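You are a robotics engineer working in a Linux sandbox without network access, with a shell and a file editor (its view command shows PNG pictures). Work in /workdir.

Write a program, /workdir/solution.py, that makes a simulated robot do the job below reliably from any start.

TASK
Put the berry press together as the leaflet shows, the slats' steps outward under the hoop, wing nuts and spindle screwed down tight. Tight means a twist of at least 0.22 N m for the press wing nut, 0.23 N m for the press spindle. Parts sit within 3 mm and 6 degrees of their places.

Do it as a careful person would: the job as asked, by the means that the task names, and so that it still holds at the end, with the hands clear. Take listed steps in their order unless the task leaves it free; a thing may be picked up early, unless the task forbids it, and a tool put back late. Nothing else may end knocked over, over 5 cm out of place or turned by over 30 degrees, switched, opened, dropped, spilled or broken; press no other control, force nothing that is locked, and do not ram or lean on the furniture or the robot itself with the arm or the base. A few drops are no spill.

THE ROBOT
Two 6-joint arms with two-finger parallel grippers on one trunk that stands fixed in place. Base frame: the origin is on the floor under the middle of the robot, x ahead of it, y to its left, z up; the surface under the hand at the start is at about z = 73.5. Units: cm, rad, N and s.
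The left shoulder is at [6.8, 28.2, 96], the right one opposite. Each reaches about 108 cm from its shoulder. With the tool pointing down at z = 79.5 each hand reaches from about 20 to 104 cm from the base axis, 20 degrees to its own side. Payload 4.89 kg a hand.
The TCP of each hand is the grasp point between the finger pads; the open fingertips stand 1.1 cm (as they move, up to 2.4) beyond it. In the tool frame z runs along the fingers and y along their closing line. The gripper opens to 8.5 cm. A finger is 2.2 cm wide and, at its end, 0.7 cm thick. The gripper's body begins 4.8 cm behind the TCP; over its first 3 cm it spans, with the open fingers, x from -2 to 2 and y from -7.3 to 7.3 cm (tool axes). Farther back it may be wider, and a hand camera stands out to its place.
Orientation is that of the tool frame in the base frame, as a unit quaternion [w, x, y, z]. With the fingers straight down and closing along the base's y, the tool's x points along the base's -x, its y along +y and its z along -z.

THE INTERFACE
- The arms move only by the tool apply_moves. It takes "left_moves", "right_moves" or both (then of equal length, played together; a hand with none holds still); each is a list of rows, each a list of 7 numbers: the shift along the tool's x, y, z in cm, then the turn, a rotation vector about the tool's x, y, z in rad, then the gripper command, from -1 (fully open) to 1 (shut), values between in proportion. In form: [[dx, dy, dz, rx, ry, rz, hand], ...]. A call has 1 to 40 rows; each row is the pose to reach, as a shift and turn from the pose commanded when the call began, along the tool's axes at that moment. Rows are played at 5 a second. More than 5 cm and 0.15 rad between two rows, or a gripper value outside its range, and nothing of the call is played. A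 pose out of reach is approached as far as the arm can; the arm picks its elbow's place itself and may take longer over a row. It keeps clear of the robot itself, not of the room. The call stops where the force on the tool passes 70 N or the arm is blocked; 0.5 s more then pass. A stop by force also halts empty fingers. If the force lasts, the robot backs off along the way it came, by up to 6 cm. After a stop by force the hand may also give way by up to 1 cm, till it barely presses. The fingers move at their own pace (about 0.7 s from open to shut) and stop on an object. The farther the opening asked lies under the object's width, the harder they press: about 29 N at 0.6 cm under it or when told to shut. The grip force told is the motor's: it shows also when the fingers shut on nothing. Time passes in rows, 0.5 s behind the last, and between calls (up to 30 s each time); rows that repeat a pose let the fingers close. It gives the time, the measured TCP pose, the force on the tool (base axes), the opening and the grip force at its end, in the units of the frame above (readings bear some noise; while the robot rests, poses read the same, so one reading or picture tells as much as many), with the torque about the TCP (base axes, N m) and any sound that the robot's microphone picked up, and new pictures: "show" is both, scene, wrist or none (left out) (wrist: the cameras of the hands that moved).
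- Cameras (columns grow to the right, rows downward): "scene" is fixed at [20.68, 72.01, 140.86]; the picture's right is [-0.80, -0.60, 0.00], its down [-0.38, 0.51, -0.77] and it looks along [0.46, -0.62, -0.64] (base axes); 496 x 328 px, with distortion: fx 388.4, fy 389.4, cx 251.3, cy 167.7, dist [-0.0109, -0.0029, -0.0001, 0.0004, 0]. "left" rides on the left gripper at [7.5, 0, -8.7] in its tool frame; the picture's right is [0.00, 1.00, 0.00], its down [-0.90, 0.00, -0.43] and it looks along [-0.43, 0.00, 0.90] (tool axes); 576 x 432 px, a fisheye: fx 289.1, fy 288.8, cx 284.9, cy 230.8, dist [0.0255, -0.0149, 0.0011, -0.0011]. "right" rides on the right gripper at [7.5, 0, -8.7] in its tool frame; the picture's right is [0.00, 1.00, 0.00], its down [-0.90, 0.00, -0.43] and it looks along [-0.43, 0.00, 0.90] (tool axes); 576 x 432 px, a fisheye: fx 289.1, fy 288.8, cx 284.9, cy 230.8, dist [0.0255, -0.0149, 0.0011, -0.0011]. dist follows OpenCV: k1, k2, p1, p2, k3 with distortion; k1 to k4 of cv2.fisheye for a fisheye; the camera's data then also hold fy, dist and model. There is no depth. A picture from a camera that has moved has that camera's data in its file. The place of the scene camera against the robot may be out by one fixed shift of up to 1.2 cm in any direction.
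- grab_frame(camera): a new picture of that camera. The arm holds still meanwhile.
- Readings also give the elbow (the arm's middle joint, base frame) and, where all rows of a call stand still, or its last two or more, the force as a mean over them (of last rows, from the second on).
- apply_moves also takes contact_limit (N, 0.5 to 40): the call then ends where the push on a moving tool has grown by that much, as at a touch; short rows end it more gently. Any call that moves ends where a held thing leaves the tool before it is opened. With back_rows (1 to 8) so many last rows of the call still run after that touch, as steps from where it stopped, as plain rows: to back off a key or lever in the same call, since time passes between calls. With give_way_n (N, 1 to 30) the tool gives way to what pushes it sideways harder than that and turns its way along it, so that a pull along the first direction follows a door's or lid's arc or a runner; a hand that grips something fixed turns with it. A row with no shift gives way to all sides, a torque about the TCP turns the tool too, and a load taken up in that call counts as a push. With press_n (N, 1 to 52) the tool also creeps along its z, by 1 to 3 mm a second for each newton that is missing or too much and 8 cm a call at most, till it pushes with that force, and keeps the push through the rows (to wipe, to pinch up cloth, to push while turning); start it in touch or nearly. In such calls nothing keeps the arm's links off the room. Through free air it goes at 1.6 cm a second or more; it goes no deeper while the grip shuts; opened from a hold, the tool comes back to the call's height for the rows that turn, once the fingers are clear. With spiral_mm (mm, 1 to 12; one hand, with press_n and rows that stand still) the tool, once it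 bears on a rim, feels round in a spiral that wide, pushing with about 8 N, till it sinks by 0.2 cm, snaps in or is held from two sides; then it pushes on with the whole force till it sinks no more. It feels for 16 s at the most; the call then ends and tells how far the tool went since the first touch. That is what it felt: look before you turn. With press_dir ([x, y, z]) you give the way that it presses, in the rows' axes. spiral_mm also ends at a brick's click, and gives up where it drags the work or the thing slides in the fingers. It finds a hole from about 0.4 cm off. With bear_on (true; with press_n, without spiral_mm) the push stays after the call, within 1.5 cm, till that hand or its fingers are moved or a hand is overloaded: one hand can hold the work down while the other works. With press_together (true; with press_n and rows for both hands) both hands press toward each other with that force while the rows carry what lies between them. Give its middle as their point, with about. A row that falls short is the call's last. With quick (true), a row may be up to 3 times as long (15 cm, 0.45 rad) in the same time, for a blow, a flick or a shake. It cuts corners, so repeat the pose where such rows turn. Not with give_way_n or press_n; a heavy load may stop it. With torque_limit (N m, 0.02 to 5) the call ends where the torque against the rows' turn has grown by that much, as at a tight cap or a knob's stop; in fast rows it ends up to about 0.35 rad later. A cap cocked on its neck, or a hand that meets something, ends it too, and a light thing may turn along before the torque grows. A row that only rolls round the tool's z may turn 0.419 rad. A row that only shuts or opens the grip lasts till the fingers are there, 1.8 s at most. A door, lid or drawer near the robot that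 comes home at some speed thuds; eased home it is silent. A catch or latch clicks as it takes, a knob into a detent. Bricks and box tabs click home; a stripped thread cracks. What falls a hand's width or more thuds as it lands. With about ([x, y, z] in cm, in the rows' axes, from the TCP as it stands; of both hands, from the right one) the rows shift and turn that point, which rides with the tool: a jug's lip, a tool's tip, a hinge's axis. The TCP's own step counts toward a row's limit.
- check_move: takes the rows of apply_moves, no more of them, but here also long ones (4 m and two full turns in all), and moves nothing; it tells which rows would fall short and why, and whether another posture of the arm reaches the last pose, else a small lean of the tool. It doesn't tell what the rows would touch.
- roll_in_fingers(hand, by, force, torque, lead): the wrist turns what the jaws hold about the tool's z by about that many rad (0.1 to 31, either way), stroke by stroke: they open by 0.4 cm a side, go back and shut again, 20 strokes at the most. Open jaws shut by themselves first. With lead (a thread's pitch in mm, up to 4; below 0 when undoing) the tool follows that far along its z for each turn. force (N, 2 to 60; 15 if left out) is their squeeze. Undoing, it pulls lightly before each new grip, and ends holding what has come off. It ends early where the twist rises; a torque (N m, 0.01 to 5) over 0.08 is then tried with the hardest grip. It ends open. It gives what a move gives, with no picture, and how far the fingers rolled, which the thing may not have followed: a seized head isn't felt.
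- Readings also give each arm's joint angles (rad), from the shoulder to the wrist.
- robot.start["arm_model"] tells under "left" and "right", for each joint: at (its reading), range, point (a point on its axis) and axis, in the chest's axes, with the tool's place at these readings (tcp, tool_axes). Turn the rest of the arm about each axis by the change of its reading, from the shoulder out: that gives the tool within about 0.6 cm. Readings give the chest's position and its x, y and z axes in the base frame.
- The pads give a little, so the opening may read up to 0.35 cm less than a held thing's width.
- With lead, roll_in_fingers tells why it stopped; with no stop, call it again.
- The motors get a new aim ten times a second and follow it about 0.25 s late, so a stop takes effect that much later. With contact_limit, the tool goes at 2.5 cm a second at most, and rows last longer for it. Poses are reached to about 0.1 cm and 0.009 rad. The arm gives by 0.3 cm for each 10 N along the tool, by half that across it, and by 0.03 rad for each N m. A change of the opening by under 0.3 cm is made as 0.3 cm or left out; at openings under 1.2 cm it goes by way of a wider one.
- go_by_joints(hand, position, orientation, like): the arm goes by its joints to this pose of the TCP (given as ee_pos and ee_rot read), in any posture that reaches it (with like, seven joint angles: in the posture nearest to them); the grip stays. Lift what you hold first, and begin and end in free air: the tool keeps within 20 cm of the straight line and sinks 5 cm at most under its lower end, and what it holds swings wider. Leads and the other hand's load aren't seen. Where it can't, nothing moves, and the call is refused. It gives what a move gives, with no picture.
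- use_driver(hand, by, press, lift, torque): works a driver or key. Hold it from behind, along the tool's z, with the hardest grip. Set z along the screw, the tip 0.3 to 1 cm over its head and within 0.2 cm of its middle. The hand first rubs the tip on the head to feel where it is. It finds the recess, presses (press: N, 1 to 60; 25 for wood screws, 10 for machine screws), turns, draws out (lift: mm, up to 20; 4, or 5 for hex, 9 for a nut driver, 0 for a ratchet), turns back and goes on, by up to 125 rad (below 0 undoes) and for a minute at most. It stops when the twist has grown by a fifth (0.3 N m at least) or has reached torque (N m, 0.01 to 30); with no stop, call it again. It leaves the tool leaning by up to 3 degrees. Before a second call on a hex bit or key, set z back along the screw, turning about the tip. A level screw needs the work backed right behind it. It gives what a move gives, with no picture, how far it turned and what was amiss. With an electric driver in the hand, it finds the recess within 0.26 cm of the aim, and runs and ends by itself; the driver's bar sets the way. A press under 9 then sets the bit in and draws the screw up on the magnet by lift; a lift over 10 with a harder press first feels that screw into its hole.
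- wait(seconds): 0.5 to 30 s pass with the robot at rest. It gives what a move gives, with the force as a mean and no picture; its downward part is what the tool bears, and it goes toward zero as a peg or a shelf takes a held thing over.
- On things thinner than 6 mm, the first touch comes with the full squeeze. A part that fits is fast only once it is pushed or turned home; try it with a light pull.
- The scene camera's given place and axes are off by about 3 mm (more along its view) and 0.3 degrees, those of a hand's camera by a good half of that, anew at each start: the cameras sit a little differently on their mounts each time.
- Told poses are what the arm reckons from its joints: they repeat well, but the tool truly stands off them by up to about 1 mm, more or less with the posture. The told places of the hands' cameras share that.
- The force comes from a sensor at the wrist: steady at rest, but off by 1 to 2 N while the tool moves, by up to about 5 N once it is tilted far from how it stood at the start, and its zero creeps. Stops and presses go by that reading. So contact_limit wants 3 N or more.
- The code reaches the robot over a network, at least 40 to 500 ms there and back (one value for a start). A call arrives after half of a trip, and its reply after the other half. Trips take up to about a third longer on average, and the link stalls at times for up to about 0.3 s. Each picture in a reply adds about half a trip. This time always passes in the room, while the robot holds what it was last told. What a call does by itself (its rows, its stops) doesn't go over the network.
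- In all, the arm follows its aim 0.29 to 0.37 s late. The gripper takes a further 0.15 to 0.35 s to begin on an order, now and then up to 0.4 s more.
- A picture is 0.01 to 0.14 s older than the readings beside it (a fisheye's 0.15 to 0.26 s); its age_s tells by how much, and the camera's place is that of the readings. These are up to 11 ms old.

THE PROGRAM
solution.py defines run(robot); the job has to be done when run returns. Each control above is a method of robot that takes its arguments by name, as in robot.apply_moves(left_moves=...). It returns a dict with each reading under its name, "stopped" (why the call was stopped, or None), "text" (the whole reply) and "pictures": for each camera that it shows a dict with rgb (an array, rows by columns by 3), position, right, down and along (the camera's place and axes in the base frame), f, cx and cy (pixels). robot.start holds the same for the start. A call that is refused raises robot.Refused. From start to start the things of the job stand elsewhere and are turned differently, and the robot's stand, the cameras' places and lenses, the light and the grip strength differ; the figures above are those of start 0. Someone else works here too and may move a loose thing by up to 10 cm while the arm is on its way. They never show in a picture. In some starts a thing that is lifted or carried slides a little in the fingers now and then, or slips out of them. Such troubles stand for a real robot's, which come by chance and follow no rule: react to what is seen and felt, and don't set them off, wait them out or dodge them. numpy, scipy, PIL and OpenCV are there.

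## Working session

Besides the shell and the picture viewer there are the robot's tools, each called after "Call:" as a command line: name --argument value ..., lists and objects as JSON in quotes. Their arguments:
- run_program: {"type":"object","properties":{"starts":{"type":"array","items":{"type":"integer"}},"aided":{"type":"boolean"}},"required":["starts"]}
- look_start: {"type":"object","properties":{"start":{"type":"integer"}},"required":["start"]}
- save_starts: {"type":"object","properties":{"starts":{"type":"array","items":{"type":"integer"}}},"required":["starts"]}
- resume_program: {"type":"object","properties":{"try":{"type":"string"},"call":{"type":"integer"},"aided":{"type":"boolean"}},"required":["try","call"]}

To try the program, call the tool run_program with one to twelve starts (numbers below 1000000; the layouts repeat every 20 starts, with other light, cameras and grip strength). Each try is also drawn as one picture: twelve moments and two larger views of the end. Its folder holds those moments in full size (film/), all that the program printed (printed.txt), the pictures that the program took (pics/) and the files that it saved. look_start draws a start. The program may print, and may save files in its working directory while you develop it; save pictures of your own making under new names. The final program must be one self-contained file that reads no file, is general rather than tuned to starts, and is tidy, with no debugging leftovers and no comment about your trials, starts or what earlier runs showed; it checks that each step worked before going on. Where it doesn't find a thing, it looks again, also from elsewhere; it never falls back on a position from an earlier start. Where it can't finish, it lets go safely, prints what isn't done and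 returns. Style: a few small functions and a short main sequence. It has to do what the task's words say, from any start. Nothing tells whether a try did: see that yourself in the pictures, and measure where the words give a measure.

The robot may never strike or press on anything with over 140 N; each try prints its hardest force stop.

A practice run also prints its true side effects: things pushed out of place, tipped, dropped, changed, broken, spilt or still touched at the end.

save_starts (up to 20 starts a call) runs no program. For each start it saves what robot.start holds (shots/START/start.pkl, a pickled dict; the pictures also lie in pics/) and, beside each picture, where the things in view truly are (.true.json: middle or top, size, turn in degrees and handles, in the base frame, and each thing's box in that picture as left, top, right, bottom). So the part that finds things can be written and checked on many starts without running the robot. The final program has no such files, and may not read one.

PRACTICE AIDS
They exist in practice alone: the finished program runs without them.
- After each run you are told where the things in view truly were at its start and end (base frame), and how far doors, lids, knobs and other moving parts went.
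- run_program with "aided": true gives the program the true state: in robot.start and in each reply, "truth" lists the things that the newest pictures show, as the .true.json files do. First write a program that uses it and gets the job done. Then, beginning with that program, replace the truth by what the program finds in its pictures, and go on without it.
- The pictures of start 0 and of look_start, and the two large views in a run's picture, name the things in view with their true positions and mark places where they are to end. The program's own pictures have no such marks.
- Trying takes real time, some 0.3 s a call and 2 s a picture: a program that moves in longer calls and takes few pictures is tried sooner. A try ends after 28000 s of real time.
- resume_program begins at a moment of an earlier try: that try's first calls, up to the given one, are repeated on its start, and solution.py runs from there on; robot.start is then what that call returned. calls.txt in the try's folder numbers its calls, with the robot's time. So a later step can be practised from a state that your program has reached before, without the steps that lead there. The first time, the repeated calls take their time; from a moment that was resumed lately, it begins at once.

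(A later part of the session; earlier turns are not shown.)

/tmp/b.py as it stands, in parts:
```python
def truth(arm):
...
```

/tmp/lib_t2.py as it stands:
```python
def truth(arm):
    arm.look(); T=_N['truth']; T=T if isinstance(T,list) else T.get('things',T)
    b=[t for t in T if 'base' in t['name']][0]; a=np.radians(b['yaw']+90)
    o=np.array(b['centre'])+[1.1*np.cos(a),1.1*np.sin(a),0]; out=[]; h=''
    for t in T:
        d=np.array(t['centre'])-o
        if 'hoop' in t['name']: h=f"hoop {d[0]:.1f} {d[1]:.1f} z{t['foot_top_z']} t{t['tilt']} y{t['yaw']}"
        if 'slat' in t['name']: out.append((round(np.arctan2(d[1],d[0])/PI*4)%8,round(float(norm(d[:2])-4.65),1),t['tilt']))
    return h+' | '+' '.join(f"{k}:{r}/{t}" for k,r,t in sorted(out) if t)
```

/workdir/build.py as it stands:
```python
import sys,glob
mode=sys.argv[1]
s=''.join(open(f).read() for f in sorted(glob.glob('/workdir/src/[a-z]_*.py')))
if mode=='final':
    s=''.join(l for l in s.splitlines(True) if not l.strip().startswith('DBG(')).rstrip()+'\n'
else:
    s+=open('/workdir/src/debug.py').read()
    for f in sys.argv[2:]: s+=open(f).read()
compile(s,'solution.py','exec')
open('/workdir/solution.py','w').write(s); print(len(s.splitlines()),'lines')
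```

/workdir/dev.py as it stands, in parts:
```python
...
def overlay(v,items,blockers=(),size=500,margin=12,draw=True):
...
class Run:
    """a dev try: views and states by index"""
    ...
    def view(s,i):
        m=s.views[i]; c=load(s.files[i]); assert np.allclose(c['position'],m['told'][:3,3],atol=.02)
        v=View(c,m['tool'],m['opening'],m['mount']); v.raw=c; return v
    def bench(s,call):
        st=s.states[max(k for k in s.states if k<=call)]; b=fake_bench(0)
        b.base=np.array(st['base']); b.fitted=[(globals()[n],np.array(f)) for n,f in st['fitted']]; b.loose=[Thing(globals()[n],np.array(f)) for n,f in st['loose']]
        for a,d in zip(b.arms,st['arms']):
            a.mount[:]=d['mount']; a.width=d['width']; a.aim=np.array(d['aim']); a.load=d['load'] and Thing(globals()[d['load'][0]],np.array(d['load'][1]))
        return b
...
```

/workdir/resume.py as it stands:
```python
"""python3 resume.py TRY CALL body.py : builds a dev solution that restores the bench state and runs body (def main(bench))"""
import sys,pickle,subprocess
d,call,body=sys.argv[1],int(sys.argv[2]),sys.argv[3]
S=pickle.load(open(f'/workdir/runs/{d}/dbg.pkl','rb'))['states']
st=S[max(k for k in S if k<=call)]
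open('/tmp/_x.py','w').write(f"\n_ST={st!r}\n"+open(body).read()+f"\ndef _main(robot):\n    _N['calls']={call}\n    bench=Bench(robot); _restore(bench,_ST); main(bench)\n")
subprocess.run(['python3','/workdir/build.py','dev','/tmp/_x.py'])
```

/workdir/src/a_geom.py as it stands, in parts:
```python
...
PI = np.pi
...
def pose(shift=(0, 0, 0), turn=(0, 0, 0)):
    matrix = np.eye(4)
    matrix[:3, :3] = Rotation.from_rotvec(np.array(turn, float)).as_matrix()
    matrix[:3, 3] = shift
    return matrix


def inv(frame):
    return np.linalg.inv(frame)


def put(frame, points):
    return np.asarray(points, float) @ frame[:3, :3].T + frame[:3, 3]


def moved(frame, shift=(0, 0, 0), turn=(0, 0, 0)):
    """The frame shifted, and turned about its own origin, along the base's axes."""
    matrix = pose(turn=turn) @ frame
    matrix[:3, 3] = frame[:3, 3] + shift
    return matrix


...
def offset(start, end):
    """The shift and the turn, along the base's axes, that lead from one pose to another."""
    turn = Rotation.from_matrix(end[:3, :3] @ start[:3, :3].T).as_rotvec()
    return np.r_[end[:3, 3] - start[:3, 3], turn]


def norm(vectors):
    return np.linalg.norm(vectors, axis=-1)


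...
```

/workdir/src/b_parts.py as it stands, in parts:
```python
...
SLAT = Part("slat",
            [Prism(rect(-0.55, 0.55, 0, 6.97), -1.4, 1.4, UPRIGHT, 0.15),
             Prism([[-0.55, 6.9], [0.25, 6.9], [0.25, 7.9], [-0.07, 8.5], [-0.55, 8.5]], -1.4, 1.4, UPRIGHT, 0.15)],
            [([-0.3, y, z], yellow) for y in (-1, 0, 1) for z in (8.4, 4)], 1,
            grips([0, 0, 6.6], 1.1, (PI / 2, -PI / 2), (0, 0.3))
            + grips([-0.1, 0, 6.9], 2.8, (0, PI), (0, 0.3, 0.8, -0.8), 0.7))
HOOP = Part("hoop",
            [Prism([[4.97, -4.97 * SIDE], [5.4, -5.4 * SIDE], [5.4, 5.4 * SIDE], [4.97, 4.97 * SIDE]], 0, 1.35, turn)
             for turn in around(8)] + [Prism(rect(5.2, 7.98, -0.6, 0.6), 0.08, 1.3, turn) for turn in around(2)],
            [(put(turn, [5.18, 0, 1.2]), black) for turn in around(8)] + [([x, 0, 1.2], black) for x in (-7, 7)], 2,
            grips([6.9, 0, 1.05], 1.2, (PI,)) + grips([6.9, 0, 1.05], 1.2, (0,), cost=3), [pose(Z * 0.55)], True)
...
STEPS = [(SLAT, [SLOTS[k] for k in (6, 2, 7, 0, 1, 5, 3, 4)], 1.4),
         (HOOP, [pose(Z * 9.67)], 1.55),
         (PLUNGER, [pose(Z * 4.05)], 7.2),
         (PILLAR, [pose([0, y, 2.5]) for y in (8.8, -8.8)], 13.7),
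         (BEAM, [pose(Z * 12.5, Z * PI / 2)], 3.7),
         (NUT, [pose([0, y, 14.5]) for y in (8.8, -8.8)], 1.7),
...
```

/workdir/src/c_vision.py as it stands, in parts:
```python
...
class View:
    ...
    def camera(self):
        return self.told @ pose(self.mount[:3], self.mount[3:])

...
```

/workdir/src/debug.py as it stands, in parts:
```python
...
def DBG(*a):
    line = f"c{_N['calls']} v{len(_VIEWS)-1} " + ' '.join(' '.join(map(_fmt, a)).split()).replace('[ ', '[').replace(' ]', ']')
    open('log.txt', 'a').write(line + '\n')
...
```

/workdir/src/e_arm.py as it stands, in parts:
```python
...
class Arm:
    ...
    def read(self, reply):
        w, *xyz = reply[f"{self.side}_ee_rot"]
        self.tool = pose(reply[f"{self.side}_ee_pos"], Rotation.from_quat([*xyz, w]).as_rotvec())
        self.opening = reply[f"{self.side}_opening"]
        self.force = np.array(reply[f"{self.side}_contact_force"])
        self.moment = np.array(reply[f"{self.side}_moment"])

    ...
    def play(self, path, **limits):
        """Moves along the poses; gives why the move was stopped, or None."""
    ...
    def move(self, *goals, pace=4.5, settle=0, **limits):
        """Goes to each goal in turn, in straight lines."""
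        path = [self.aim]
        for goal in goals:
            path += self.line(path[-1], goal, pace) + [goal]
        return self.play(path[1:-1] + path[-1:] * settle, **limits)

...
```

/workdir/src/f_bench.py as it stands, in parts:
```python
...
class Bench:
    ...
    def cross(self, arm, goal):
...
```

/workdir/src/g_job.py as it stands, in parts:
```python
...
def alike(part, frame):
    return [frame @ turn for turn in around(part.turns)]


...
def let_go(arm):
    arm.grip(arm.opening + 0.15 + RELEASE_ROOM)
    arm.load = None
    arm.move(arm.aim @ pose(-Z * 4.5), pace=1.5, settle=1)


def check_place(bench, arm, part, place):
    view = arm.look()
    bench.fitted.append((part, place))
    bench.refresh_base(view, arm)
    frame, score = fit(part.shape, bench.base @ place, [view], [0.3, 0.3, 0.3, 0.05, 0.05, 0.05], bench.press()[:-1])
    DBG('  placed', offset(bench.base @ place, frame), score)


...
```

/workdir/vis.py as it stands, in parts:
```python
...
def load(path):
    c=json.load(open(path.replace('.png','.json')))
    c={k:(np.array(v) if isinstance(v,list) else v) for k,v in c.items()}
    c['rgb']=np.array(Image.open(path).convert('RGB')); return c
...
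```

Call:
resume_program --try "021_start1" --call 173 --aided true

```text
start 1: the program ran to its end; ended at 438 s after 33 calls; force stops 0; side effects: none; picture: runs/024_start1/film.png
truly, at the start (base frame, cm): berry press base middle [66.4, 6.5, 82.5], turned -90.0 degrees; basket slat middle [67.5, 46.0, 78.6], turned 180.0 degrees; basket slat middle [67.5, 39.2, 78.6], turned 180.0 degrees; basket slat middle [67.5, 32.4, 78.6], turned 180.0 degrees; basket slat middle [67.5, 25.6, 78.6], turned 180.0 degrees; basket slat middle [75.0, 46.0, 78.6], turned 180.0 degrees; basket slat middle [75.0, 39.2, 78.6], turned 180.0 degrees; basket slat middle [75.0, 32.4, 78.6], turned 180.0 degrees; basket slat middle [75.0, 25.6, 78.6], turned 180.0 degrees; basket hoop middle [58.6, 35.7, 75.6], turned -14.0 degrees; pressing plunger middle [75.5, -11.5, 77.5], turned -16.0 degrees; press pillar middle [74.5, -25.5, 79.4], turned -90.0 degrees; press pillar middle [74.5, -32.5, 79.4], turned -90.0 degrees; press beam middle [49.1, -19.9, 76.5], turned 72.0 degrees; press wing nut middle [66.4, -12.8, 75.4], turned 32.0 degrees; press wing nut middle [56.8, -17.5, 75.4], turned 95.0 degrees
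truly, at the end (base frame, cm): berry press base middle [66.4, 6.5, 82.5], turned -90.0 degrees; basket slat middle [67.5, 11.2, 81.2], turned 90.0 degrees; basket slat middle [72.0, 6.5, 81.3], turned 0.0 degrees; basket slat middle [64.2, 3.2, 81.2], turned -135.0 degrees; basket slat middle [62.9, 6.5, 81.2], turned -180.0 degrees; basket slat middle [67.5, 2.0, 81.3], turned -91.0 degrees; basket slat middle [70.5, 3.4, 81.3], turned -45.0 degrees; basket slat middle [70.7, 9.8, 81.2], turned 45.0 degrees; basket slat middle [64.2, 9.7, 81.2], turned 135.0 degrees; basket hoop middle [67.0, 6.9, 85.0], turned -90.0 degrees; pressing plunger middle [75.5, -11.5, 77.5], turned -16.0 degrees; press pillar middle [74.5, -25.5, 79.4], turned -90.0 degrees; press pillar middle [74.5, -32.5, 79.4], turned -90.0 degrees; press beam middle [49.1, -19.9, 76.5], turned 72.0 degrees; press wing nut middle [66.4, -12.8, 75.4], turned 32.0 degrees; press wing nut middle [56.8, -17.5, 75.4], turned 95.0 degrees
```

```bash
cd /workdir && cut -c1-260 runs/024_start1/log.txt
```

```text
c173 v-1 seat [74.44 6.48 86.53]r[-179.9 -0. -180.] base [67.53 6.47 74.19]r[0.1 -0. -0.] load [6.91 0.01 2.67]r[-180. 0. -180.]
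c174 v-1 [-0.4 0.7 -0.7] [-0.07 -0.12 0.03]
c176 v-1 1.50 [0.06 -0.06 1.44]d[-0.1 -0. -0.3] [0.1 0. 0.2] [-0.02 0.02 -0.02] at [-3.03 -10.05]
c178 v-1 1.30 [0.07 -0.04 1.28]d[-0.1 -0. -0.3] [0.2 -0.2 0.2] [0.03 0.03 -0.02] at [-8.02 14.97]
c180 v-1 1.10 [0.03 0. 1.06]d[-0.1 -0. -0.3] [-0.4 0.2 -0.1] [-0.04 -0.05 -0.04] at [-43.06 40.01]
c182 v-1 1.00 [0.04 0. 1.]d[-0.1 -0. -0.3] [-0.1 -0.2 0.] [0.01 -0.02 -0.04] at [2000006.95 1000000.01]
c184 v-1 0.95 [0.05 -0.01 0.96]d[-0.2 -0. -0.3] [0. -0.1 1.3] [-0.01 0.04 -0.04] at [3.89 -0.77]
c186 v-1 0.90 [0.05 -0.01 0.96]d[-0.2 0.1 -0.3] [-0.4 0.1 1.] [-0.06 0.01 -0.04] at [5.96 -6.]
c188 v-1 0.85 [0.04 -0.01 0.91]d[-0.3 0.2 -0.4] [-0.5 0.1 3.] [-0.08 0.16 -0.07] at [1.62 -2.67]
c190 v-1 0.80 [0.04 -0.01 0.81]d[-0.2 0.2 -0.4] [-0.3 -0.5 2.1] [-0.04 0.19 -0.07] at [-2.09 -1.9]
c192 v-1 0.75 [0.04 -0.01 0.82]d[-0.2 0.2 -0.4] [-0.3 0.1 2.2] [-0.09 0.14 -0.06] at [0.59 -4.09]
c194 v-1 0.70 [0.03 -0.01 0.77]d[-0.3 0.3 -0.4] [-0.4 -0.3 3.3] [-0.12 0.21 -0.06] at [0.58 -3.64]
c196 v-1 0.65 [0.02 -0.01 0.75]d[-0.3 0.3 -0.4] [-0.1 0.2 3.2] [-0.18 0.22 -0.06] at [0.06 -5.62]
c198 v-1 0.60 [0.01 -0.01 0.73]d[-0.3 0.3 -0.4] [0. -0.1 3.6] [-0.13 0.23 -0.06] at [0.53 -3.61]
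c199 v0 hoop 0.0 0.0 z[84.4, 86.3] t2 y-90.0 | 7:0.0/1
c202 v1 [-0.2 0. -0.2] hoop 0.0 0.0 z[84.6, 86.4] t1 y-90.0 | 7:0.0/1
c205 v2 hoop -0.5 0.4 z[83.6, 86.4] t5 y-90.0 | 0:-0.2/3 6:-0.2/3 7:-0.3/6
c206 v3 base [0.01 -0.03 0.]d[0. -0. -0.] 0.62
c206 v3 placed [0.01 0.01 0.21]d[1.9 1.1 0.1] 0.27
c206 v3 END real 72.24 cpu 0.26
```

```bash
cd /workdir && cat /tmp/lib_t2.py > /tmp/b.py && cat >> /tmp/b.py <<'E'
def main(bench):
    arm=bench.arms[0]; place=STEPS[1][1][0]
    place=min(alike(HOOP,place),key=lambda p:norm(offset(bench.base@p,arm.tool@arm.load.frame)))
    seat0=bench.base@place@inv(arm.load.frame)
    for err in ([0,0,0],[0,0.1,0],[0,-0.1,0],[0.1,0,0],[-0.15,0,0],[-0.15,0.15,0],[0,0,0]):
        seat=moved(seat0,err)
        arm.move(moved(seat,Z*2.5),pace=0.4,settle=4); f0,m0=arm.force,arm.moment
        arm.play([moved(seat,Z*0.5)]*5)
        F,M=arm.force-f0,arm.moment-m0
        DBG(err,offset(seat0,arm.tool),F,M,'at',arm.tool[:2,3]-bench.base[:2,3]+np.array([-M[1],M[0]])*100/(F[2]+1e-6),truth(arm))
    arm.move(moved(seat,Z*0.15),settle=3); DBG(arm.force-f0,truth(arm))
    let_go(arm); DBG(truth(arm)); check_place(bench,arm,HOOP,place)
E
python3 resume.py 021_start1 173 /tmp/b.py
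```

```text
1081 lines
```

Call:
resume_program --try "021_start1" --call 173 --aided true

```text
start 1: the program ran to its end; ended at 432 s after 27 calls; force stops 0; side effects: none; picture: runs/025_start1/film.png
truly, at the start (base frame, cm): berry press base middle [66.4, 6.5, 82.5], turned -90.0 degrees; basket slat middle [67.5, 46.0, 78.6], turned 180.0 degrees; basket slat middle [67.5, 39.2, 78.6], turned 180.0 degrees; basket slat middle [67.5, 32.4, 78.6], turned 180.0 degrees; basket slat middle [67.5, 25.6, 78.6], turned 180.0 degrees; basket slat middle [75.0, 46.0, 78.6], turned 180.0 degrees; basket slat middle [75.0, 39.2, 78.6], turned 180.0 degrees; basket slat middle [75.0, 32.4, 78.6], turned 180.0 degrees; basket slat middle [75.0, 25.6, 78.6], turned 180.0 degrees; basket hoop middle [58.6, 35.7, 75.6], turned -14.0 degrees; pressing plunger middle [75.5, -11.5, 77.5], turned -16.0 degrees; press pillar middle [74.5, -25.5, 79.4], turned -90.0 degrees; press pillar middle [74.5, -32.5, 79.4], turned -90.0 degrees; press beam middle [49.1, -19.9, 76.5], turned 72.0 degrees; press wing nut middle [66.4, -12.8, 75.4], turned 32.0 degrees; press wing nut middle [56.8, -17.5, 75.4], turned 95.0 degrees
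truly, at the end (base frame, cm): berry press base middle [66.4, 6.5, 82.5], turned -90.0 degrees; basket slat middle [67.4, 11.2, 81.2], turned 90.0 degrees; basket slat middle [72.0, 6.7, 81.3], turned 0.0 degrees; basket slat middle [64.3, 3.4, 81.3], turned -135.0 degrees; basket slat middle [62.9, 6.5, 81.2], turned -180.0 degrees; basket slat middle [67.3, 2.2, 81.3], turned -90.0 degrees; basket slat middle [70.5, 3.4, 81.3], turned -45.0 degrees; basket slat middle [70.6, 9.6, 81.3], turned 45.0 degrees; basket slat middle [64.2, 9.7, 81.2], turned 135.0 degrees; basket hoop middle [67.2, 7.4, 84.8], turned -90.0 degrees; pressing plunger middle [75.5, -11.5, 77.5], turned -16.0 degrees; press pillar middle [74.5, -25.5, 79.4], turned -90.0 degrees; press pillar middle [74.5, -32.5, 79.4], turned -90.0 degrees; press beam middle [49.1, -19.9, 76.5], turned 72.0 degrees; press wing nut middle [66.4, -12.8, 75.4], turned 32.0 degrees; press wing nut middle [56.8, -17.5, 75.4], turned 95.0 degrees
```

```bash
cd /workdir && cut -c1-260 runs/025_start1/log.txt
```

```text
c176 v0 [0, 0, 0] [0.01 0.03 0.64]d[0.1 0.5 -0.3] [-0.3 1.6 4.6] [-0.09 0.25 -0.16] at [1.49 -1.92] hoop 0.0 0.1 z[84.3, 86.4] t2 y-90.0 | 6:-0.0/1
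c179 v1 [0, 0.1, 0] [0.03 0.1 0.68]d[0. 0.2 -0.1] [-0.1 0.3 5.5] [-0.07 0.25 -0.03] at [2.4 -1.16] hoop 0.1 0.2 z[84.3, 86.4] t2 y-90.0 | 6:-0.1/1 7:-0.1/1
c182 v2 [0, -0.1, 0] [0.02 -0.03 0.6]d[0. 0.3 -0.1] [0.3 1.3 4.1] [-0.2 0.28 -0.03] at [0.1 -4.9] hoop 0.0 0.0 z[84.2, 86.3] t2 y-90.0 |
c185 v3 [0.1, 0, 0] [0.09 -0.02 0.6]d[0. 0.3 -0.1] [-0.4 0.4 4.1] [-0.15 0.23 -0.04] at [1.39 -3.67] hoop 0.1 0.0 z[84.2, 86.6] t3 y-90.0 | 5:0.0/3 6:-0.1/9
c188 v4 [-0.15, 0, 0] [-0.12 -0.04 0.45]d[0.2 -0.1 0.] [0. 0.2 0.1] [-0.03 0. 0.03] at [6.79 -30.03] hoop -0.1 0.0 z[84.1, 86.3] t3 y-90.0 | 1:-0.3/5 5:0.0/4 6:-0.1/10
c191 v5 [-0.15, 0.15, 0] [-0.12 0.15 0.55]d[0. 0.1 -0.1] [0.3 0.2 3.5] [-0.06 0.11 0.] at [3.65 -1.55] hoop -0.1 0.2 z[84.2, 86.5] t3 y-90.0 | 1:-0.3/5 6:-0.0/4 7:-0.1/1
c194 v6 [0, 0, 0] [0.05 -0.01 0.56]d[0.1 0.1 -0.1] [0.3 0.6 2.8] [-0.07 0.14 0.01] at [1.96 -2.5] hoop 0.1 0.0 z[84.2, 86.5] t3 y-90.0 | 1:-0.3/5
c196 v7 [0.5 1.5 6.2] hoop 0.1 0.1 z[83.9, 86.5] t4 y-90.0 | 1:-0.3/5 6:0.0/1
c199 v8 hoop -0.3 0.9 z[83.3, 86.2] t7 y-90.0 | 0:-0.1/3 1:-0.3/4 5:-0.2/3 6:-0.3/7 7:-0.3/6
c200 v9 base [0.01 -0.03 0.]d[0. -0. 0.] 0.65
c200 v9 placed [-0.07 -0.08 -0.21]d[-1.5 0.5 0.2] 0.30
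c200 v9 END real 73.85 cpu 0.31
```

```bash
cd /workdir && cat /tmp/lib_t2.py > /tmp/b.py && cat >> /tmp/b.py <<'E'
def main(bench):
    arm=bench.arms[0]; place=STEPS[1][1][0]
    place=min(alike(HOOP,place),key=lambda p:norm(offset(bench.base@p,arm.tool@arm.load.frame)))
    for n,err in enumerate(([0,0,0],[0,0,0],[0,0.1,0],[0,-0.15,0],[0.15,0,0],[-0.15,0,0],[0,0,0])):
        seat=moved(bench.base@place,err)
        u=put(pose(turn=Z*(PI+(-1)**n*PI/8)),X)
        def at(r,h,t): return moved(seat,u*r+Z*h,np.cross(Z,u)*t)@inv(arm.load.frame)
        arm.move(at(0,2.5,0),pace=0.4); arm.move(at(0.5,2.5,0.14),settle=4); f0,m0=arm.force,arm.moment
        for way in ([at(0.5,1.04,0.14)],[at(-0.45,1.18,0.14),at(-0.45,0.5,0),at(0,0.4,0)]):
            st=arm.move(*way,pace=0.2,settle=3,contact_limit=4)
            F,M=arm.force-f0,arm.moment-m0
            DBG(err,bool(st),offset(seat,arm.tool@arm.load.frame),F,M,truth(arm))
    arm.move(at(0,0.05,0),settle=3); DBG(arm.force-f0,truth(arm))
    let_go(arm); DBG(truth(arm)); check_place(bench,arm,HOOP,place)
E
python3 resume.py 021_start1 173 /tmp/b.py
```

```text
1083 lines
```

Call:
resume_program --try "021_start1" --call 173 --aided true

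```text
start 1: the program ran to its end; ended at 478 s after 48 calls; force stops 0; side effects: none; picture: runs/026_start1/film.png
truly, at the start (base frame, cm): berry press base middle [66.4, 6.5, 82.5], turned -90.0 degrees; basket slat middle [67.5, 46.0, 78.6], turned 180.0 degrees; basket slat middle [67.5, 39.2, 78.6], turned 180.0 degrees; basket slat middle [67.5, 32.4, 78.6], turned 180.0 degrees; basket slat middle [67.5, 25.6, 78.6], turned 180.0 degrees; basket slat middle [75.0, 46.0, 78.6], turned 180.0 degrees; basket slat middle [75.0, 39.2, 78.6], turned 180.0 degrees; basket slat middle [75.0, 32.4, 78.6], turned 180.0 degrees; basket slat middle [75.0, 25.6, 78.6], turned 180.0 degrees; basket hoop middle [58.6, 35.7, 75.6], turned -14.0 degrees; pressing plunger middle [75.5, -11.5, 77.5], turned -16.0 degrees; press pillar middle [74.5, -25.5, 79.4], turned -90.0 degrees; press pillar middle [74.5, -32.5, 79.4], turned -90.0 degrees; press beam middle [49.1, -19.9, 76.5], turned 72.0 degrees; press wing nut middle [66.4, -12.8, 75.4], turned 32.0 degrees; press wing nut middle [56.8, -17.5, 75.4], turned 95.0 degrees
truly, at the end (base frame, cm): berry press base middle [66.4, 6.5, 82.5], turned -90.0 degrees; basket slat middle [67.6, 11.3, 81.3], turned 90.0 degrees; basket slat middle [72.2, 6.5, 81.2], turned 0.0 degrees; basket slat middle [64.1, 3.7, 81.4], turned -135.0 degrees; basket slat middle [62.9, 6.7, 81.3], turned -180.0 degrees; basket slat middle [65.6, 1.5, 81.2], turned -90.0 degrees; basket slat middle [70.8, 3.2, 81.2], turned -45.0 degrees; basket slat middle [67.9, 7.0, 78.9], turned -14.0 degrees; basket slat middle [64.2, 9.8, 81.3], turned 134.0 degrees; basket hoop middle [67.7, 6.8, 84.7], turned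 -90.0 degrees; pressing plunger middle [75.5, -11.5, 77.5], turned -16.0 degrees; press pillar middle [74.5, -25.5, 79.4], turned -90.0 degrees; press pillar middle [74.5, -32.5, 79.4], turned -90.0 degrees; press beam middle [49.1, -19.9, 76.5], turned 72.0 degrees; press wing nut middle [66.4, -12.8, 75.4], turned 32.0 degrees; press wing nut middle [56.8, -17.5, 75.4], turned 95.0 degrees
```

```bash
cd /workdir && cut -c1-260 runs/026_start1/log.txt
```

```text
c177 v0 [0, 0, 0] False [-0.43 -0.13 1.01]d[3.2 -7.3 -0.3] [0. -0.2 0.6] [0.03 0. 0.03] hoop -0.5 -0.1 z[83.7, 87.5] t7 y-90.0 |
c179 v1 [0, 0, 0] False [0.06 0.07 0.34]d[-0.1 -0.1 -0.4] [0.2 -0.3 0.1] [0.05 0.02 0.08] hoop 0.1 0.1 z[84.1, 85.8] t1 y-90.0 | 5:0.0/1
c183 v2 [0, 0, 0] False [-0.44 0.2 1.03]d[-3. -7.2 -0.4] [0.6 -0.2 0.3] [-0.01 0.1 0.] hoop -0.5 0.2 z[83.7, 87.5] t7 y-90.0 |
c185 v3 [0, 0, 0] False [0.06 0.01 0.38]d[0.2 -0.2 -0.3] [1.1 -0.6 1.1] [0.02 0.07 0.05] hoop 0.1 0.0 z[84.1, 85.7] t1 y-90.0 |
c189 v4 [0, 0.1, 0] False [-0.42 -0.23 1.05]d[2.9 -7.3 -0.2] [-0.7 0. 0.5] [-0.05 -0.02 -0.03] hoop -0.5 -0.1 z[83.7, 87.4] t7 y-90.0 | 5:0.0/4 6:-0.0/12
c191 v5 [0, 0.1, 0] False [0.1 0.05 0.37]d[0.2 0.1 -0.2] [0.5 -0.1 0.3] [-0.01 -0.1 0.07] hoop 0.1 0.1 z[84.1, 85.8] t1 y-90.0 | 5:0.0/3 6:-0.2/8
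c195 v6 [0, -0.15, 0] True [-0.49 0.2 1.36]d[-3.2 -6.8 -0.3] [-0.4 0.4 1.2] [-0.05 0.06 0.02] hoop -0.6 0.1 z[84.4, 87.9] t7 y-91.0 | 5:-0.0/5 6:0.6/29
c197 v7 [0, -0.15, 0] True [-0.07 -0.07 1.38]d[-3.1 -6.9 0.1] [-0.4 0.1 1.9] [-0.1 0.13 0.02] hoop -0.1 -0.1 z[84.5, 87.9] t7 y-90.0 | 4:0.1/1 5:-0.0/6 6:0.6/30
c201 v8 [0.15, 0, 0] False [-0.5 -0.2 1.06]d[2.8 -7.1 0.] [-1.2 0.2 2.6] [-0.16 0.32 -0.05] hoop -0.5 -0.2 z[85.6, 87.1] t1 y-90.0 | 4:0.1/1 5:-0.0/6 6:0.7/32
c203 v9 [0.15, 0, 0] False [0.13 0.09 0.25]d[0. -0.5 -0.2] [0. -0.8 0.3] [0.14 0.08 0.03] hoop 0.3 0.1 z[83.8, 87.2] t6 y-90.0 | 4:0.1/2 5:-0.0/8 6:0.6/33
c207 v10 [-0.15, 0, 0] False [-0.35 0.23 0.95]d[-3. -7.8 -0.2] [-0.2 -0.2 1.2] [0.06 -0.01 0.] hoop -0.6 0.3 z[84.9, 87.5] t5 y-90.0 | 4:0.1/2 5:-0.0/8 6:0.6/33
c209 v11 [-0.15, 0, 0] False [0.09 0.03 0.27]d[0. -0.5 -0.2] [0.6 -0.5 -0.4] [0.09 0.04 0.02] hoop 0.0 0.1 z[83.9, 87.1] t6 y-90.0 | 4:0.1/2 5:-0.0/8 6:0.7/35
c213 v12 [0, 0, 0] True [-0.4 -0.12 1.12]d[2.8 -7.5 -0.2] [-0.2 0.1 0.4] [-0.02 -0.02 0.02] hoop -0.5 -0.1 z[85.5, 87.3] t2 y-90.0 | 1:-0.1/7 4:0.1/3 5:-0.0/8 6:0.7/36
c215 v13 [0, 0, 0] True [0.42 0.14 1.19]d[2.2 -5.4 -0.2] [0. 0.2 0.2] [0.01 -0.02 0.01] hoop 0.3 0.1 z[85.5, 87.4] t2 y-90.0 | 1:-4.0/90 4:0.1/3 5:-0.1/8 6:0.7/35
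c217 v14 [0.3 -0.1 0.4] hoop 0.0 0.0 z[83.7, 87.1] t7 y-90.0 | 0:-0.1/1 1:-4.0/90 4:0.1/3 5:-0.1/8 6:0.7/36
c220 v15 hoop 0.2 0.3 z[83.6, 85.8] t2 y-90.0 | 1:-4.0/90 2:0.2/2 4:-0.0/4 5:-0.2/8 6:0.7/37
c221 v16 base [-0.02 -0.05 0.]d[0. -0. -0.1] 0.62
c221 v16 placed [0.04 0.06 -0.43]d[0.2 -0.4 2.] 0.40
c221 v16 END real 157.09 cpu 0.52
```

```bash
cd /workdir
cat /tmp/lib_t2.py > /tmp/b.py && cat >> /tmp/b.py <<'E'
def main(bench):
    arm=bench.arms[0]; place=STEPS[1][1][0]
    place=min(alike(HOOP,place),key=lambda p:norm(offset(bench.base@p,arm.tool@arm.load.frame)))
    errs=([0,0.13,0],[0,-0.15,0],[0,-0.15,0],[0.15,0,0],[-0.15,0,0],[0,0,0])
    for n,err in enumerate(errs):
        seat=moved(bench.base@place,err)
        u=put(pose(turn=Z*(PI+(-1)**n*PI/8)),X)
        def at(r,h,t): return moved(seat,u*r+Z*h,np.cross(Z,u)*t)@inv(arm.load.frame)
        arm.move(at(0.5,2.5,0.14),settle=4); f0,m0=arm.force,arm.moment
        way=[at(0.5,2.5,0.14),at(0.5,1.04,0.14),at(-0.45,1.18,0.14),at(-0.45,0.5,0),at(0,0.4,0)]
        st=arm.move(*way,pace=0.2,settle=3,contact_limit=4)
        DBG(err,bool(st),offset(seat,arm.tool@arm.load.frame),arm.force-f0,arm.moment-m0,truth(arm))
        if n<len(errs)-1:
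            arm.move(*way[::-1],pace=0.2,settle=1); DBG('   out',truth(arm))
    arm.move(at(0,0.05,0),settle=3); DBG(arm.force-f0,truth(arm))
    let_go(arm); DBG(truth(arm)); check_place(bench,arm,HOOP,place)
E
python3 resume.py 021_start1 173 /tmp/b.py
```

```text
1085 lines
```

Call:
resume_program --try "021_start1" --call 173 --aided true

```text
start 1: the program ran to its end; ended at 489 s after 34 calls; force stops 0; side effects: none; picture: runs/027_start1/film.png
truly, at the start (base frame, cm): berry press base middle [66.4, 6.5, 82.5], turned -90.0 degrees; basket slat middle [67.5, 46.0, 78.6], turned 180.0 degrees; basket slat middle [67.5, 39.2, 78.6], turned 180.0 degrees; basket slat middle [67.5, 32.4, 78.6], turned 180.0 degrees; basket slat middle [67.5, 25.6, 78.6], turned 180.0 degrees; basket slat middle [75.0, 46.0, 78.6], turned 180.0 degrees; basket slat middle [75.0, 39.2, 78.6], turned 180.0 degrees; basket slat middle [75.0, 32.4, 78.6], turned 180.0 degrees; basket slat middle [75.0, 25.6, 78.6], turned 180.0 degrees; basket hoop middle [58.6, 35.7, 75.6], turned -14.0 degrees; pressing plunger middle [75.5, -11.5, 77.5], turned -16.0 degrees; press pillar middle [74.5, -25.5, 79.4], turned -90.0 degrees; press pillar middle [74.5, -32.5, 79.4], turned -90.0 degrees; press beam middle [49.1, -19.9, 76.5], turned 72.0 degrees; press wing nut middle [66.4, -12.8, 75.4], turned 32.0 degrees; press wing nut middle [56.8, -17.5, 75.4], turned 95.0 degrees
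truly, at the end (base frame, cm): berry press base middle [66.4, 6.5, 82.5], turned -90.0 degrees; basket slat middle [67.1, 11.0, 81.4], turned 90.0 degrees; basket slat middle [71.6, 6.3, 81.8], turned 0.0 degrees; basket slat middle [64.2, 3.2, 81.2], turned -135.0 degrees; basket slat middle [62.9, 6.5, 81.2], turned 180.0 degrees; basket slat middle [67.5, 2.1, 81.3], turned -90.0 degrees; basket slat middle [70.5, 3.2, 81.3], turned -45.0 degrees; basket slat middle [70.5, 9.5, 81.3], turned 45.0 degrees; basket slat middle [64.3, 9.5, 81.3], turned 135.0 degrees; basket hoop middle [66.7, 6.2, 84.4], turned -89.0 degrees; pressing plunger middle [75.5, -11.5, 77.5], turned -16.0 degrees; press pillar middle [74.5, -25.5, 79.4], turned -90.0 degrees; press pillar middle [74.5, -32.5, 79.4], turned -90.0 degrees; press beam middle [49.1, -19.9, 76.5], turned 72.0 degrees; press wing nut middle [66.4, -12.8, 75.4], turned 32.0 degrees; press wing nut middle [56.8, -17.5, 75.4], turned 95.0 degrees
```

```bash
cd /workdir && cut -c1-260 runs/027_start1/log.txt
```

```text
c176 v0 [0, 0.13, 0] False [0.03 0.05 0.4]d[0.2 0.1 -0.3] [0.5 0.1 0.5] [-0.01 0.04 0.06] hoop 0.1 0.2 z[84.1, 85.8] t1 y-90.0 | 5:0.0/1 6:-0.0/2
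c178 v1 out hoop -0.4 -0.1 z[85.1, 88.9] t7 y-90.0 | 7:-0.1/1
c181 v2 [0, -0.15, 0] False [0.06 0. 0.37]d[0.2 0.1 -0.3] [1.3 0.4 0.8] [-0.08 -0.02 0.04] hoop 0.1 -0.1 z[84.1, 85.8] t1 y-90.0 | 3:-0.1/1
c183 v3 out hoop -0.5 0.1 z[85.1, 88.9] t7 y-90.0 |
c186 v4 [0, -0.15, 0] False [0.11 0.05 0.33]d[0.2 -0.2 -0.3] [1.8 1.1 1.4] [0.18 -0.04 -0.06] hoop 0.1 -0.1 z[84.1, 85.7] t1 y-90.0 | 3:-0.1/1 4:-0.0/1
c188 v5 out hoop -0.5 -0.4 z[85.1, 88.9] t7 y-90.0 |
c191 v6 [0.15, 0, 0] False [0.04 -0.02 0.35]d[-0.1 0.1 -0.1] [0.4 -0.9 0.1] [0.04 0.06 0.06] hoop 0.2 0.0 z[84.1, 85.7] t1 y-90.0 | 3:-0.1/1 4:-0.0/1 5:0.0/1
c193 v7 out hoop -0.3 0.3 z[85.0, 88.9] t7 y-90.0 | 6:-0.1/1
c196 v8 [-0.15, 0, 0] True [-0.17 -0.19 1.14]d[3.2 -7.3 -0.1] [-0.3 0.2 1.7] [-0.14 0. 0.01] hoop -0.4 -0.2 z[83.7, 87.6] t7 y-90.0 | 0:0.1/2
c198 v9 out hoop -0.6 -0.3 z[86.9, 90.9] t8 y-89.0 |
c201 v10 [0, 0, 0] False [-0.01 0.07 0.3]d[-0.2 -0. -0.1] [0.3 -0.6 -0.7] [0.07 0. 0.05] hoop 0.3 0.1 z[84.0, 89.6] t15 y-90.0 |
c203 v11 [-0.1 0. 0.] hoop 0.3 0.1 z[83.7, 89.3] t15 y-90.0 |
c206 v12 hoop -0.8 -0.3 z[81.3, 87.4] t14 y-89.0 | 0:-0.5/9 1:-0.4/6 2:-0.1/7 3:-0.3/5 6:-0.2/4 7:-0.2/4
c207 v13 base [-0.01 -0.06 0.]d[-0. -0. -0.1] 0.67
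c207 v13 placed [0.02 -0.11 -0.24]d[-0.8 1.2 -0.9] 0.24
c207 v13 END real 171.63 cpu 0.47
```

```bash
cd /workdir && for d in runs/*; do if [ -f $d/calls_log.txt ] && grep -q "left the" $d/calls_log.txt; then echo == $d; grep -B3 "left the" $d/calls_log.txt | cut -c1-210; fi; done; grep -h "left the" runs/021_start6/log.txt | cut -c1-400
```

```text
== runs/005_start0
c66 t169.4 apply_moves left n2 {} p[75.09, 39.17, 85.64] q1.307 f[0.7, 0.1, 0.2] m[-0.01, 0.11, 0.01] o2.91 g0.0 
c67 t171.9 apply_moves left n9 {'contact_limit': 6} p[75.11, 39.17, 82.39] q1.309 f[-0.2, -0.2, 0.7] m[0.05, -0.01, 0.01] o2.91 g0.0 
c68 t173.5 apply_moves left n3 {} p[75.09, 39.18, 82.4] q1.326 f[-1.7, -0.4, 0.2] m[0.04, -0.01, 0.57] o1.15 g28.8 
c69 t175.2 apply_moves left n5 {} p[75.15, 39.26, 85.91] q1.304 f[0.1, 0.3, 0.3] m[-0.05, 0.03, 0.01] o0.0 g22.8 stopped in row 5 (left hand): the held thing left the tool; the comman
== runs/009_start0
c240 t482.9 apply_moves right n1 {} p[74.43, -32.53, 87.35] q-0.354 f[-0.3, -0.7, -0.1] m[0.07, -0.04, 0.01] o3.95 g0.1 
c241 t485.4 apply_moves right n9 {'contact_limit': 6} p[74.4, -32.53, 84.14] q-0.353 f[-0.4, -0.7, -0.1] m[0.1, -0.05, 0.0] o3.95 g0.1 
c242 t487.2 apply_moves right n3 {} p[74.4, -32.53, 84.14] q-0.353 f[-0.8, -0.7, 0.0] m[0.12, -0.1, 0.0] o2.04 g29.0 
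c243 t488.7 apply_moves right n5 {} p[74.41, -32.53, 87.62] q-0.353 f[-0.9, -0.9, -0.2] m[0.13, -0.11, -0.04] o0.0 g23.3 stopped in row 5 (right hand): the held thing left the tool; the comma
== runs/012_start0
c243 t488.9 apply_moves right n5 {} p[74.42, -32.53, 87.67] q-0.353 f[-0.9, -1.1, -0.6] m[0.15, -0.12, -0.04] o2.04 g28.9 
c245 t492.1 apply_moves right n21 {} p[70.93, -8.47, 101.55] q-0.396 f[-0.4, 0.1, 0.5] m[0.0, -0.05, -0.01] o0.0 g23.4 stopped in row 12 (right hand): the held thing left the tool; the comm
== runs/013_start0
c251 t493.3 apply_moves right n1 {} p[74.39, -32.57, 102.6] q-0.353 f[-0.3, -0.6, -0.7] m[0.09, -0.04, -0.01] o2.04 g29.4 
c253 t494.3 apply_moves right n1 {} p[74.42, -28.53, 102.63] q-0.293 f[0.0, -0.7, 0.0] m[0.09, -0.02, 0.0] o2.04 g28.7 
c255 t495.4 apply_moves right n1 {} p[74.4, -24.52, 102.6] q-0.236 f[-0.4, -0.7, 0.0] m[0.09, -0.06, -0.01] o2.04 g29.2 
c257 t496.9 apply_moves right n2 {} p[74.37, -32.5, 102.7] q-0.353 f[-0.5, -0.4, 0.1] m[0.06, -0.07, -0.02] o0.0 g23.0 stopped in row 2 (right hand): the held thing left the tool; the comma
== runs/019_start0
c471 t914.3 apply_moves right n8 {'contact_limit': 6} p[57.94, -30.23, 77.19] q-0.888 f[-1.2, -1.4, 0.8] m[0.27, -0.15, 0.09] o4.37 g0.0 
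c472 t916.1 apply_moves right n3 {} p[57.94, -30.23, 77.2] q-0.888 f[-1.1, -1.5, 1.0] m[0.32, -0.16, 0.07] o2.55 g28.9 
c473 t917.8 apply_moves right n5 {} p[57.91, -30.23, 80.65] q-0.888 f[-1.5, -1.5, -0.9] m[0.19, -0.16, 0.08] o2.55 g28.8 
c475 t920.4 apply_moves right n24 {} p[59.55, -22.85, 95.49] q-0.75 f[-1.0, -1.6, 0.6] m[0.26, -0.14, 0.08] o0.0 g23.8 stopped in row 9 (right hand): the held thing left the tool; the comma
== runs/021_start6
c175 t397.5 apply_moves right n7 {'contact_limit': 6} p[61.87, -9.2, 80.84] q0.04 f[-0.1, -0.6, -0.2] m[0.12, -0.04, 0.02] o3.89 g0.0 
c176 t399.5 apply_moves right n3 {} p[61.86, -9.2, 80.83] q0.049 f[-0.4, -0.6, -0.1] m[0.11, -0.06, 0.01] o2.21 g31.0 
c177 t401.2 apply_moves right n5 {} p[61.84, -9.2, 84.35] q0.049 f[-0.3, -0.1, -1.1] m[0.05, -0.06, -0.01] o2.21 g31.1 
c179 t403.5 apply_moves right n14 {} p[61.57, -8.14, 98.22] q0.051 f[-0.9, 0.1, 0.0] m[0.01, -0.15, 0.01] o0.0 g25.0 stopped in row 6 (right hand): the held thing left the tool; the comma
c179 v53 TEXT ['heard: thud', 'stopped in row 6 (right hand): the held thing left the tool; the commanded pose is now the measured one']
c179 v53 CRASH Traceback (most recent call last): File "solution.py", line 1049, in run try: _main(_Spy(robot)) ~~~~~^^^^^^^^^^^^^ File "solution.py", line 996, in run fit_part(bench, part, place, depth) ~~~~~~~~^^^^^^^^^^^^^^^^^^^^^^^^^^^ File "solution.py", line 983, in fit_part insert(bench, arm, place, depth) ~~~~~~^^^^^^^^^^^^^^^^^^^^^^^^^^ File "solution.py", line 866, in insert seat = enter
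```

View /workdir/runs/021_start5/film.png

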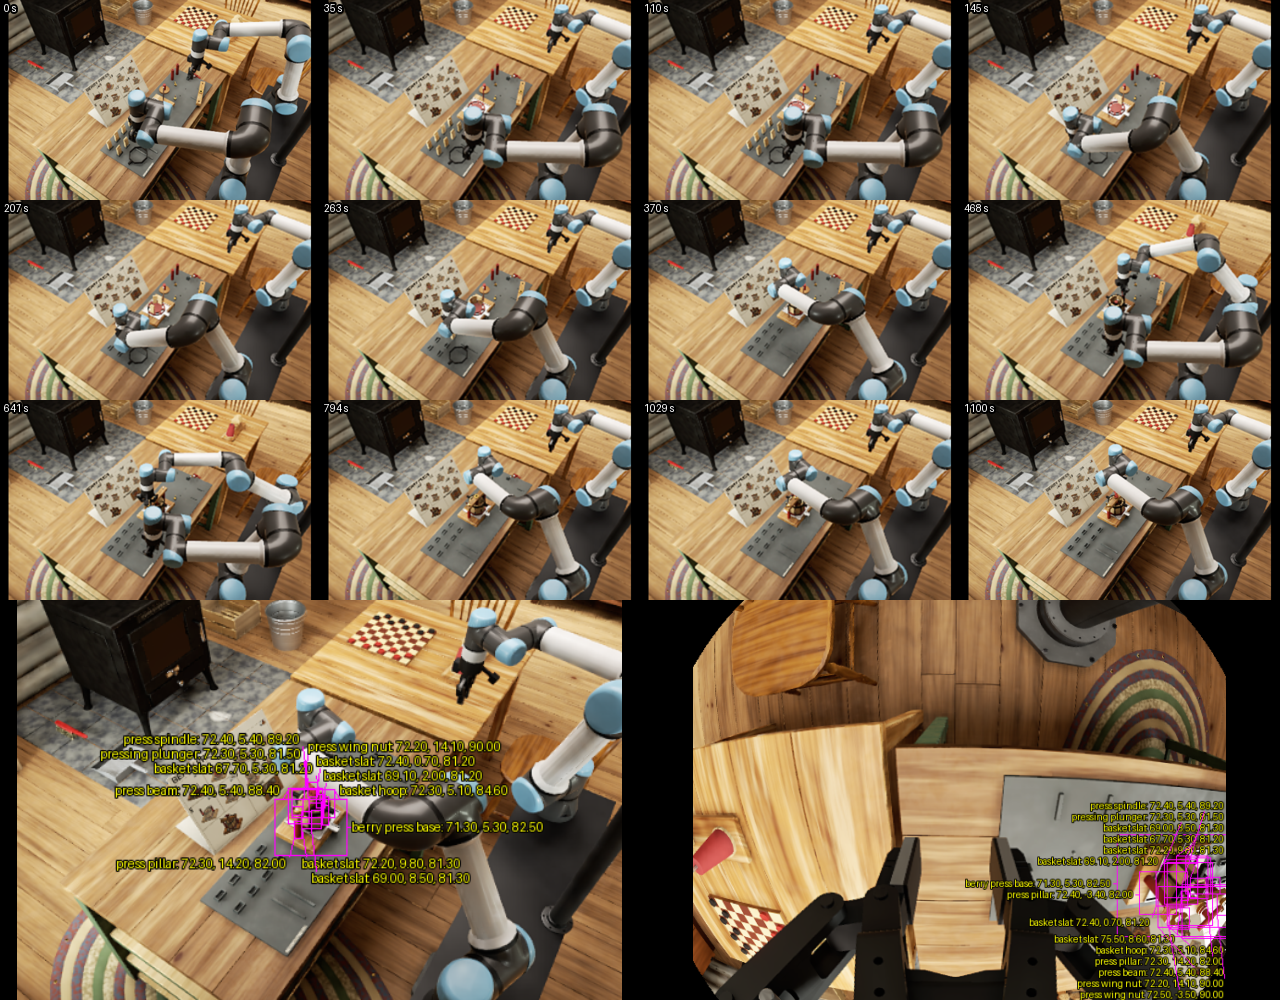

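```bash
cd /workdir && for s in 2 5; do grep -h "placed" runs/021_start$s/log.txt | cut -c1-100; done; for s in 1 2 3 4 5 6; do grep -h "survey" runs/021_start$s/log.txt | cut -d' ' -f4- | tr '\n' ';'; echo; done; grep -h END runs/021_start5/log.txt
```

```text
c46 v17 placed [-0.05 -0.16 0.17]d[-0.8 0.1 -0.3] 0.67
c61 v21 placed [-0.05 -0.01 -0.06]d[-0. 0. -0.1] 0.77
c84 v25 placed [0.17 -0.23 -0.02]d[-1.1 -1.1 -0.4] 0.59
c107 v30 placed [0. -0.03 -0.01]d[-0.4 -0.2 -0.3] 0.64
c128 v34 placed [0.17 0.12 -0.02]d[1. -1.4 0.2] 0.66
c143 v38 placed [-0.24 -0.09 -0.01]d[-0.8 1.6 0.] 0.56
c158 v42 placed [-0.01 0.02 0.04]d[0.5 0. -0.2] 0.75
c173 v46 placed [-0.17 0.08 -0.09]d[0.8 1.1 0.] 0.71
c188 v50 placed [-0.05 0.07 -0.3]d[0.2 -0.6 0.5] 0.38
c211 v57 placed [-0.15 0.1 -0.01]d[-0.2 0.1 -0.] 0.71
c228 v62 placed [0.02 -0. 0.01]d[0.3 -0.2 -0.] 0.79
c247 v68 placed [-0.07 -0.02 0.06]d[0.1 0.2 -0.] 0.74
c265 v73 placed [0.01 -0.06 0.1]d[0.2 -0.4 0.2] 0.85
c360 v77 placed [-0.02 -0.05 0.01]d[-0.3 0.5 -0.6] 0.34
c439 v81 placed [0.08 0. -0.01]d[-0. 0.1 0.] 0.39
c48 v18 placed [-0.05 -0.05 0.01]d[-0.1 -0. -0.3] 0.76
c63 v22 placed [-0.02 -0.02 -0.04]d[-0.2 0. -0.1] 0.72
c78 v26 placed [0.19 -0.15 -0.08]d[-1. -2.2 -0.1] 0.73
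c93 v30 placed [-0.05 0.14 0.01]d[0.6 -0.1 -0.4] 0.79
c108 v34 placed [0.15 0.14 0.04]d[0.9 -1.7 0.5] 0.67
c123 v38 placed [-0.28 -0.02 -0.02]d[-0.6 1.5 -0.2] 0.62
c138 v42 placed [-0.04 -0.05 0.]d[0. -0.2 -0.8] 0.75
c153 v46 placed [-0.2 0.04 -0.05]d[-0. 1.4 0.4] 0.76
c168 v50 placed [-0.01 -0.25 -0.18]d[-0.8 0.6 0.3] 0.56
c184 v54 placed [0.04 0.02 -0.01]d[0.1 -0.5 0.] 0.71
c199 v58 placed [0.09 0.04 0.03]d[-0.2 -0.1 -0.] 0.83
c216 v63 placed [-0.06 0.09 0.05]d[0.3 -0.1 0.] 0.72
c232 v67 placed [0.04 0.03 0.02]d[-0. -0.6 0.4] 0.82
c311 v71 placed [0.02 -0.07 0.02]d[-0.2 0.1 -0.9] 0.44
c467 v76 placed [-0.02 -0.05 -0.]d[0.7 0. -0.4] 0.31
c546 v86 placed [-0.01 0. -0.04]d[-0.3 -0.1 -0.7] 0.46
beam [0.85, 0.39];hoop [0.67];plunger [0.76, 0.3];pillar [0.78, 0.77, 0.22];spindle [0.55, 0.33];wing nut [0.69, 0.64, 0.42];slat [0.76, 0.74, 0.71, 0.68, 0.68, 0.66, 0.65, 0.62, 0.5];spindle's cup [0.67, 0.29];
beam [0.87, 0.37];hoop [0.56];plunger [0.81, 0.35];pillar [0.88, 0.86, 0.24];spindle [0.69, 0.32];wing nut [0.72, 0.66, 0.4];slat [0.74, 0.74, 0.72, 0.69, 0.68, 0.68, 0.67, 0.61, 0.49];spindle's cup [0.76, 0.29];
beam [0.87, 0.29];hoop [0.62];plunger [0.83, 0.31];pillar [0.89, 0.87, 0.87];spindle [0.62, 0.32];wing nut [0.77, 0.71, 0.42];slat [0.76, 0.75, 0.71, 0.71, 0.7, 0.66, 0.66, 0.63, 0.51];spindle's cup [0.78, 0.34];
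beam [0.83, 0.31];hoop [0.53];plunger [0.83, 0.29];pillar [0.89, 0.83, 0.82];spindle [0.54, 0.38];wing nut [0.77, 0.73, 0.34];slat [0.76, 0.7, 0.7, 0.69, 0.69, 0.65, 0.64, 0.5, 0.49];spindle's cup [0.73, 0.32];
beam [0.8, 0.37];hoop [0.65];plunger [0.82, 0.37];pillar [0.84, 0.8, 0.25];spindle [0.51, 0.33];wing nut [0.72, 0.68, 0.4];slat [0.78, 0.77, 0.76, 0.73, 0.69, 0.68, 0.66, 0.59, 0.51];spindle's cup [0.68, 0.33];
beam [0.89, 0.34];hoop [0.6];plunger [0.82, 0.29];pillar [0.89, 0.86, 0.31];spindle [0.63, 0.35];wing nut [0.76, 0.73, 0.39];slat [0.8, 0.75, 0.74, 0.73, 0.71, 0.71, 0.64, 0.63, 0.4];spindle's cup [0.8, 0.36];
c546 v86 END real 1887.77 cpu 83.30
```

```bash
cd /workdir && cat > /tmp/t.py <<'E'
exec(open('dev.py').read())
R=Run('runs/021_start5'); ims=[]
for vi,call in ((26,78),(38,123)):
    b=R.bench(call+1); v=R.view(vi); part,place=b.fitted[-1]
    ims+= [overlay(v,[(SLAT.shape,b.base@place)],draw=False),overlay(v,[(SLAT.shape,b.base@place)])]
v=R.view(19); b=R.bench(50)
T=sorted([t for t in b.loose if t.part is SLAT],key=lambda t:norm(t.frame[:3,3]-v.camera[:3,3]))
for t in T[:2]: ims+=[overlay(v,[(SLAT.shape,t.frame)],draw=False),overlay(v,[(SLAT.shape,t.frame)])]
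import cv2
cv2.imwrite('/tmp/m.png',cv2.resize(np.vstack([np.hstack(ims[:4]),np.hstack(ims[4:])])[...,::-1],None,fx=.75,fy=.75,interpolation=cv2.INTER_AREA))
E
python3 - < /tmp/t.py
```

```text
(no output)
```

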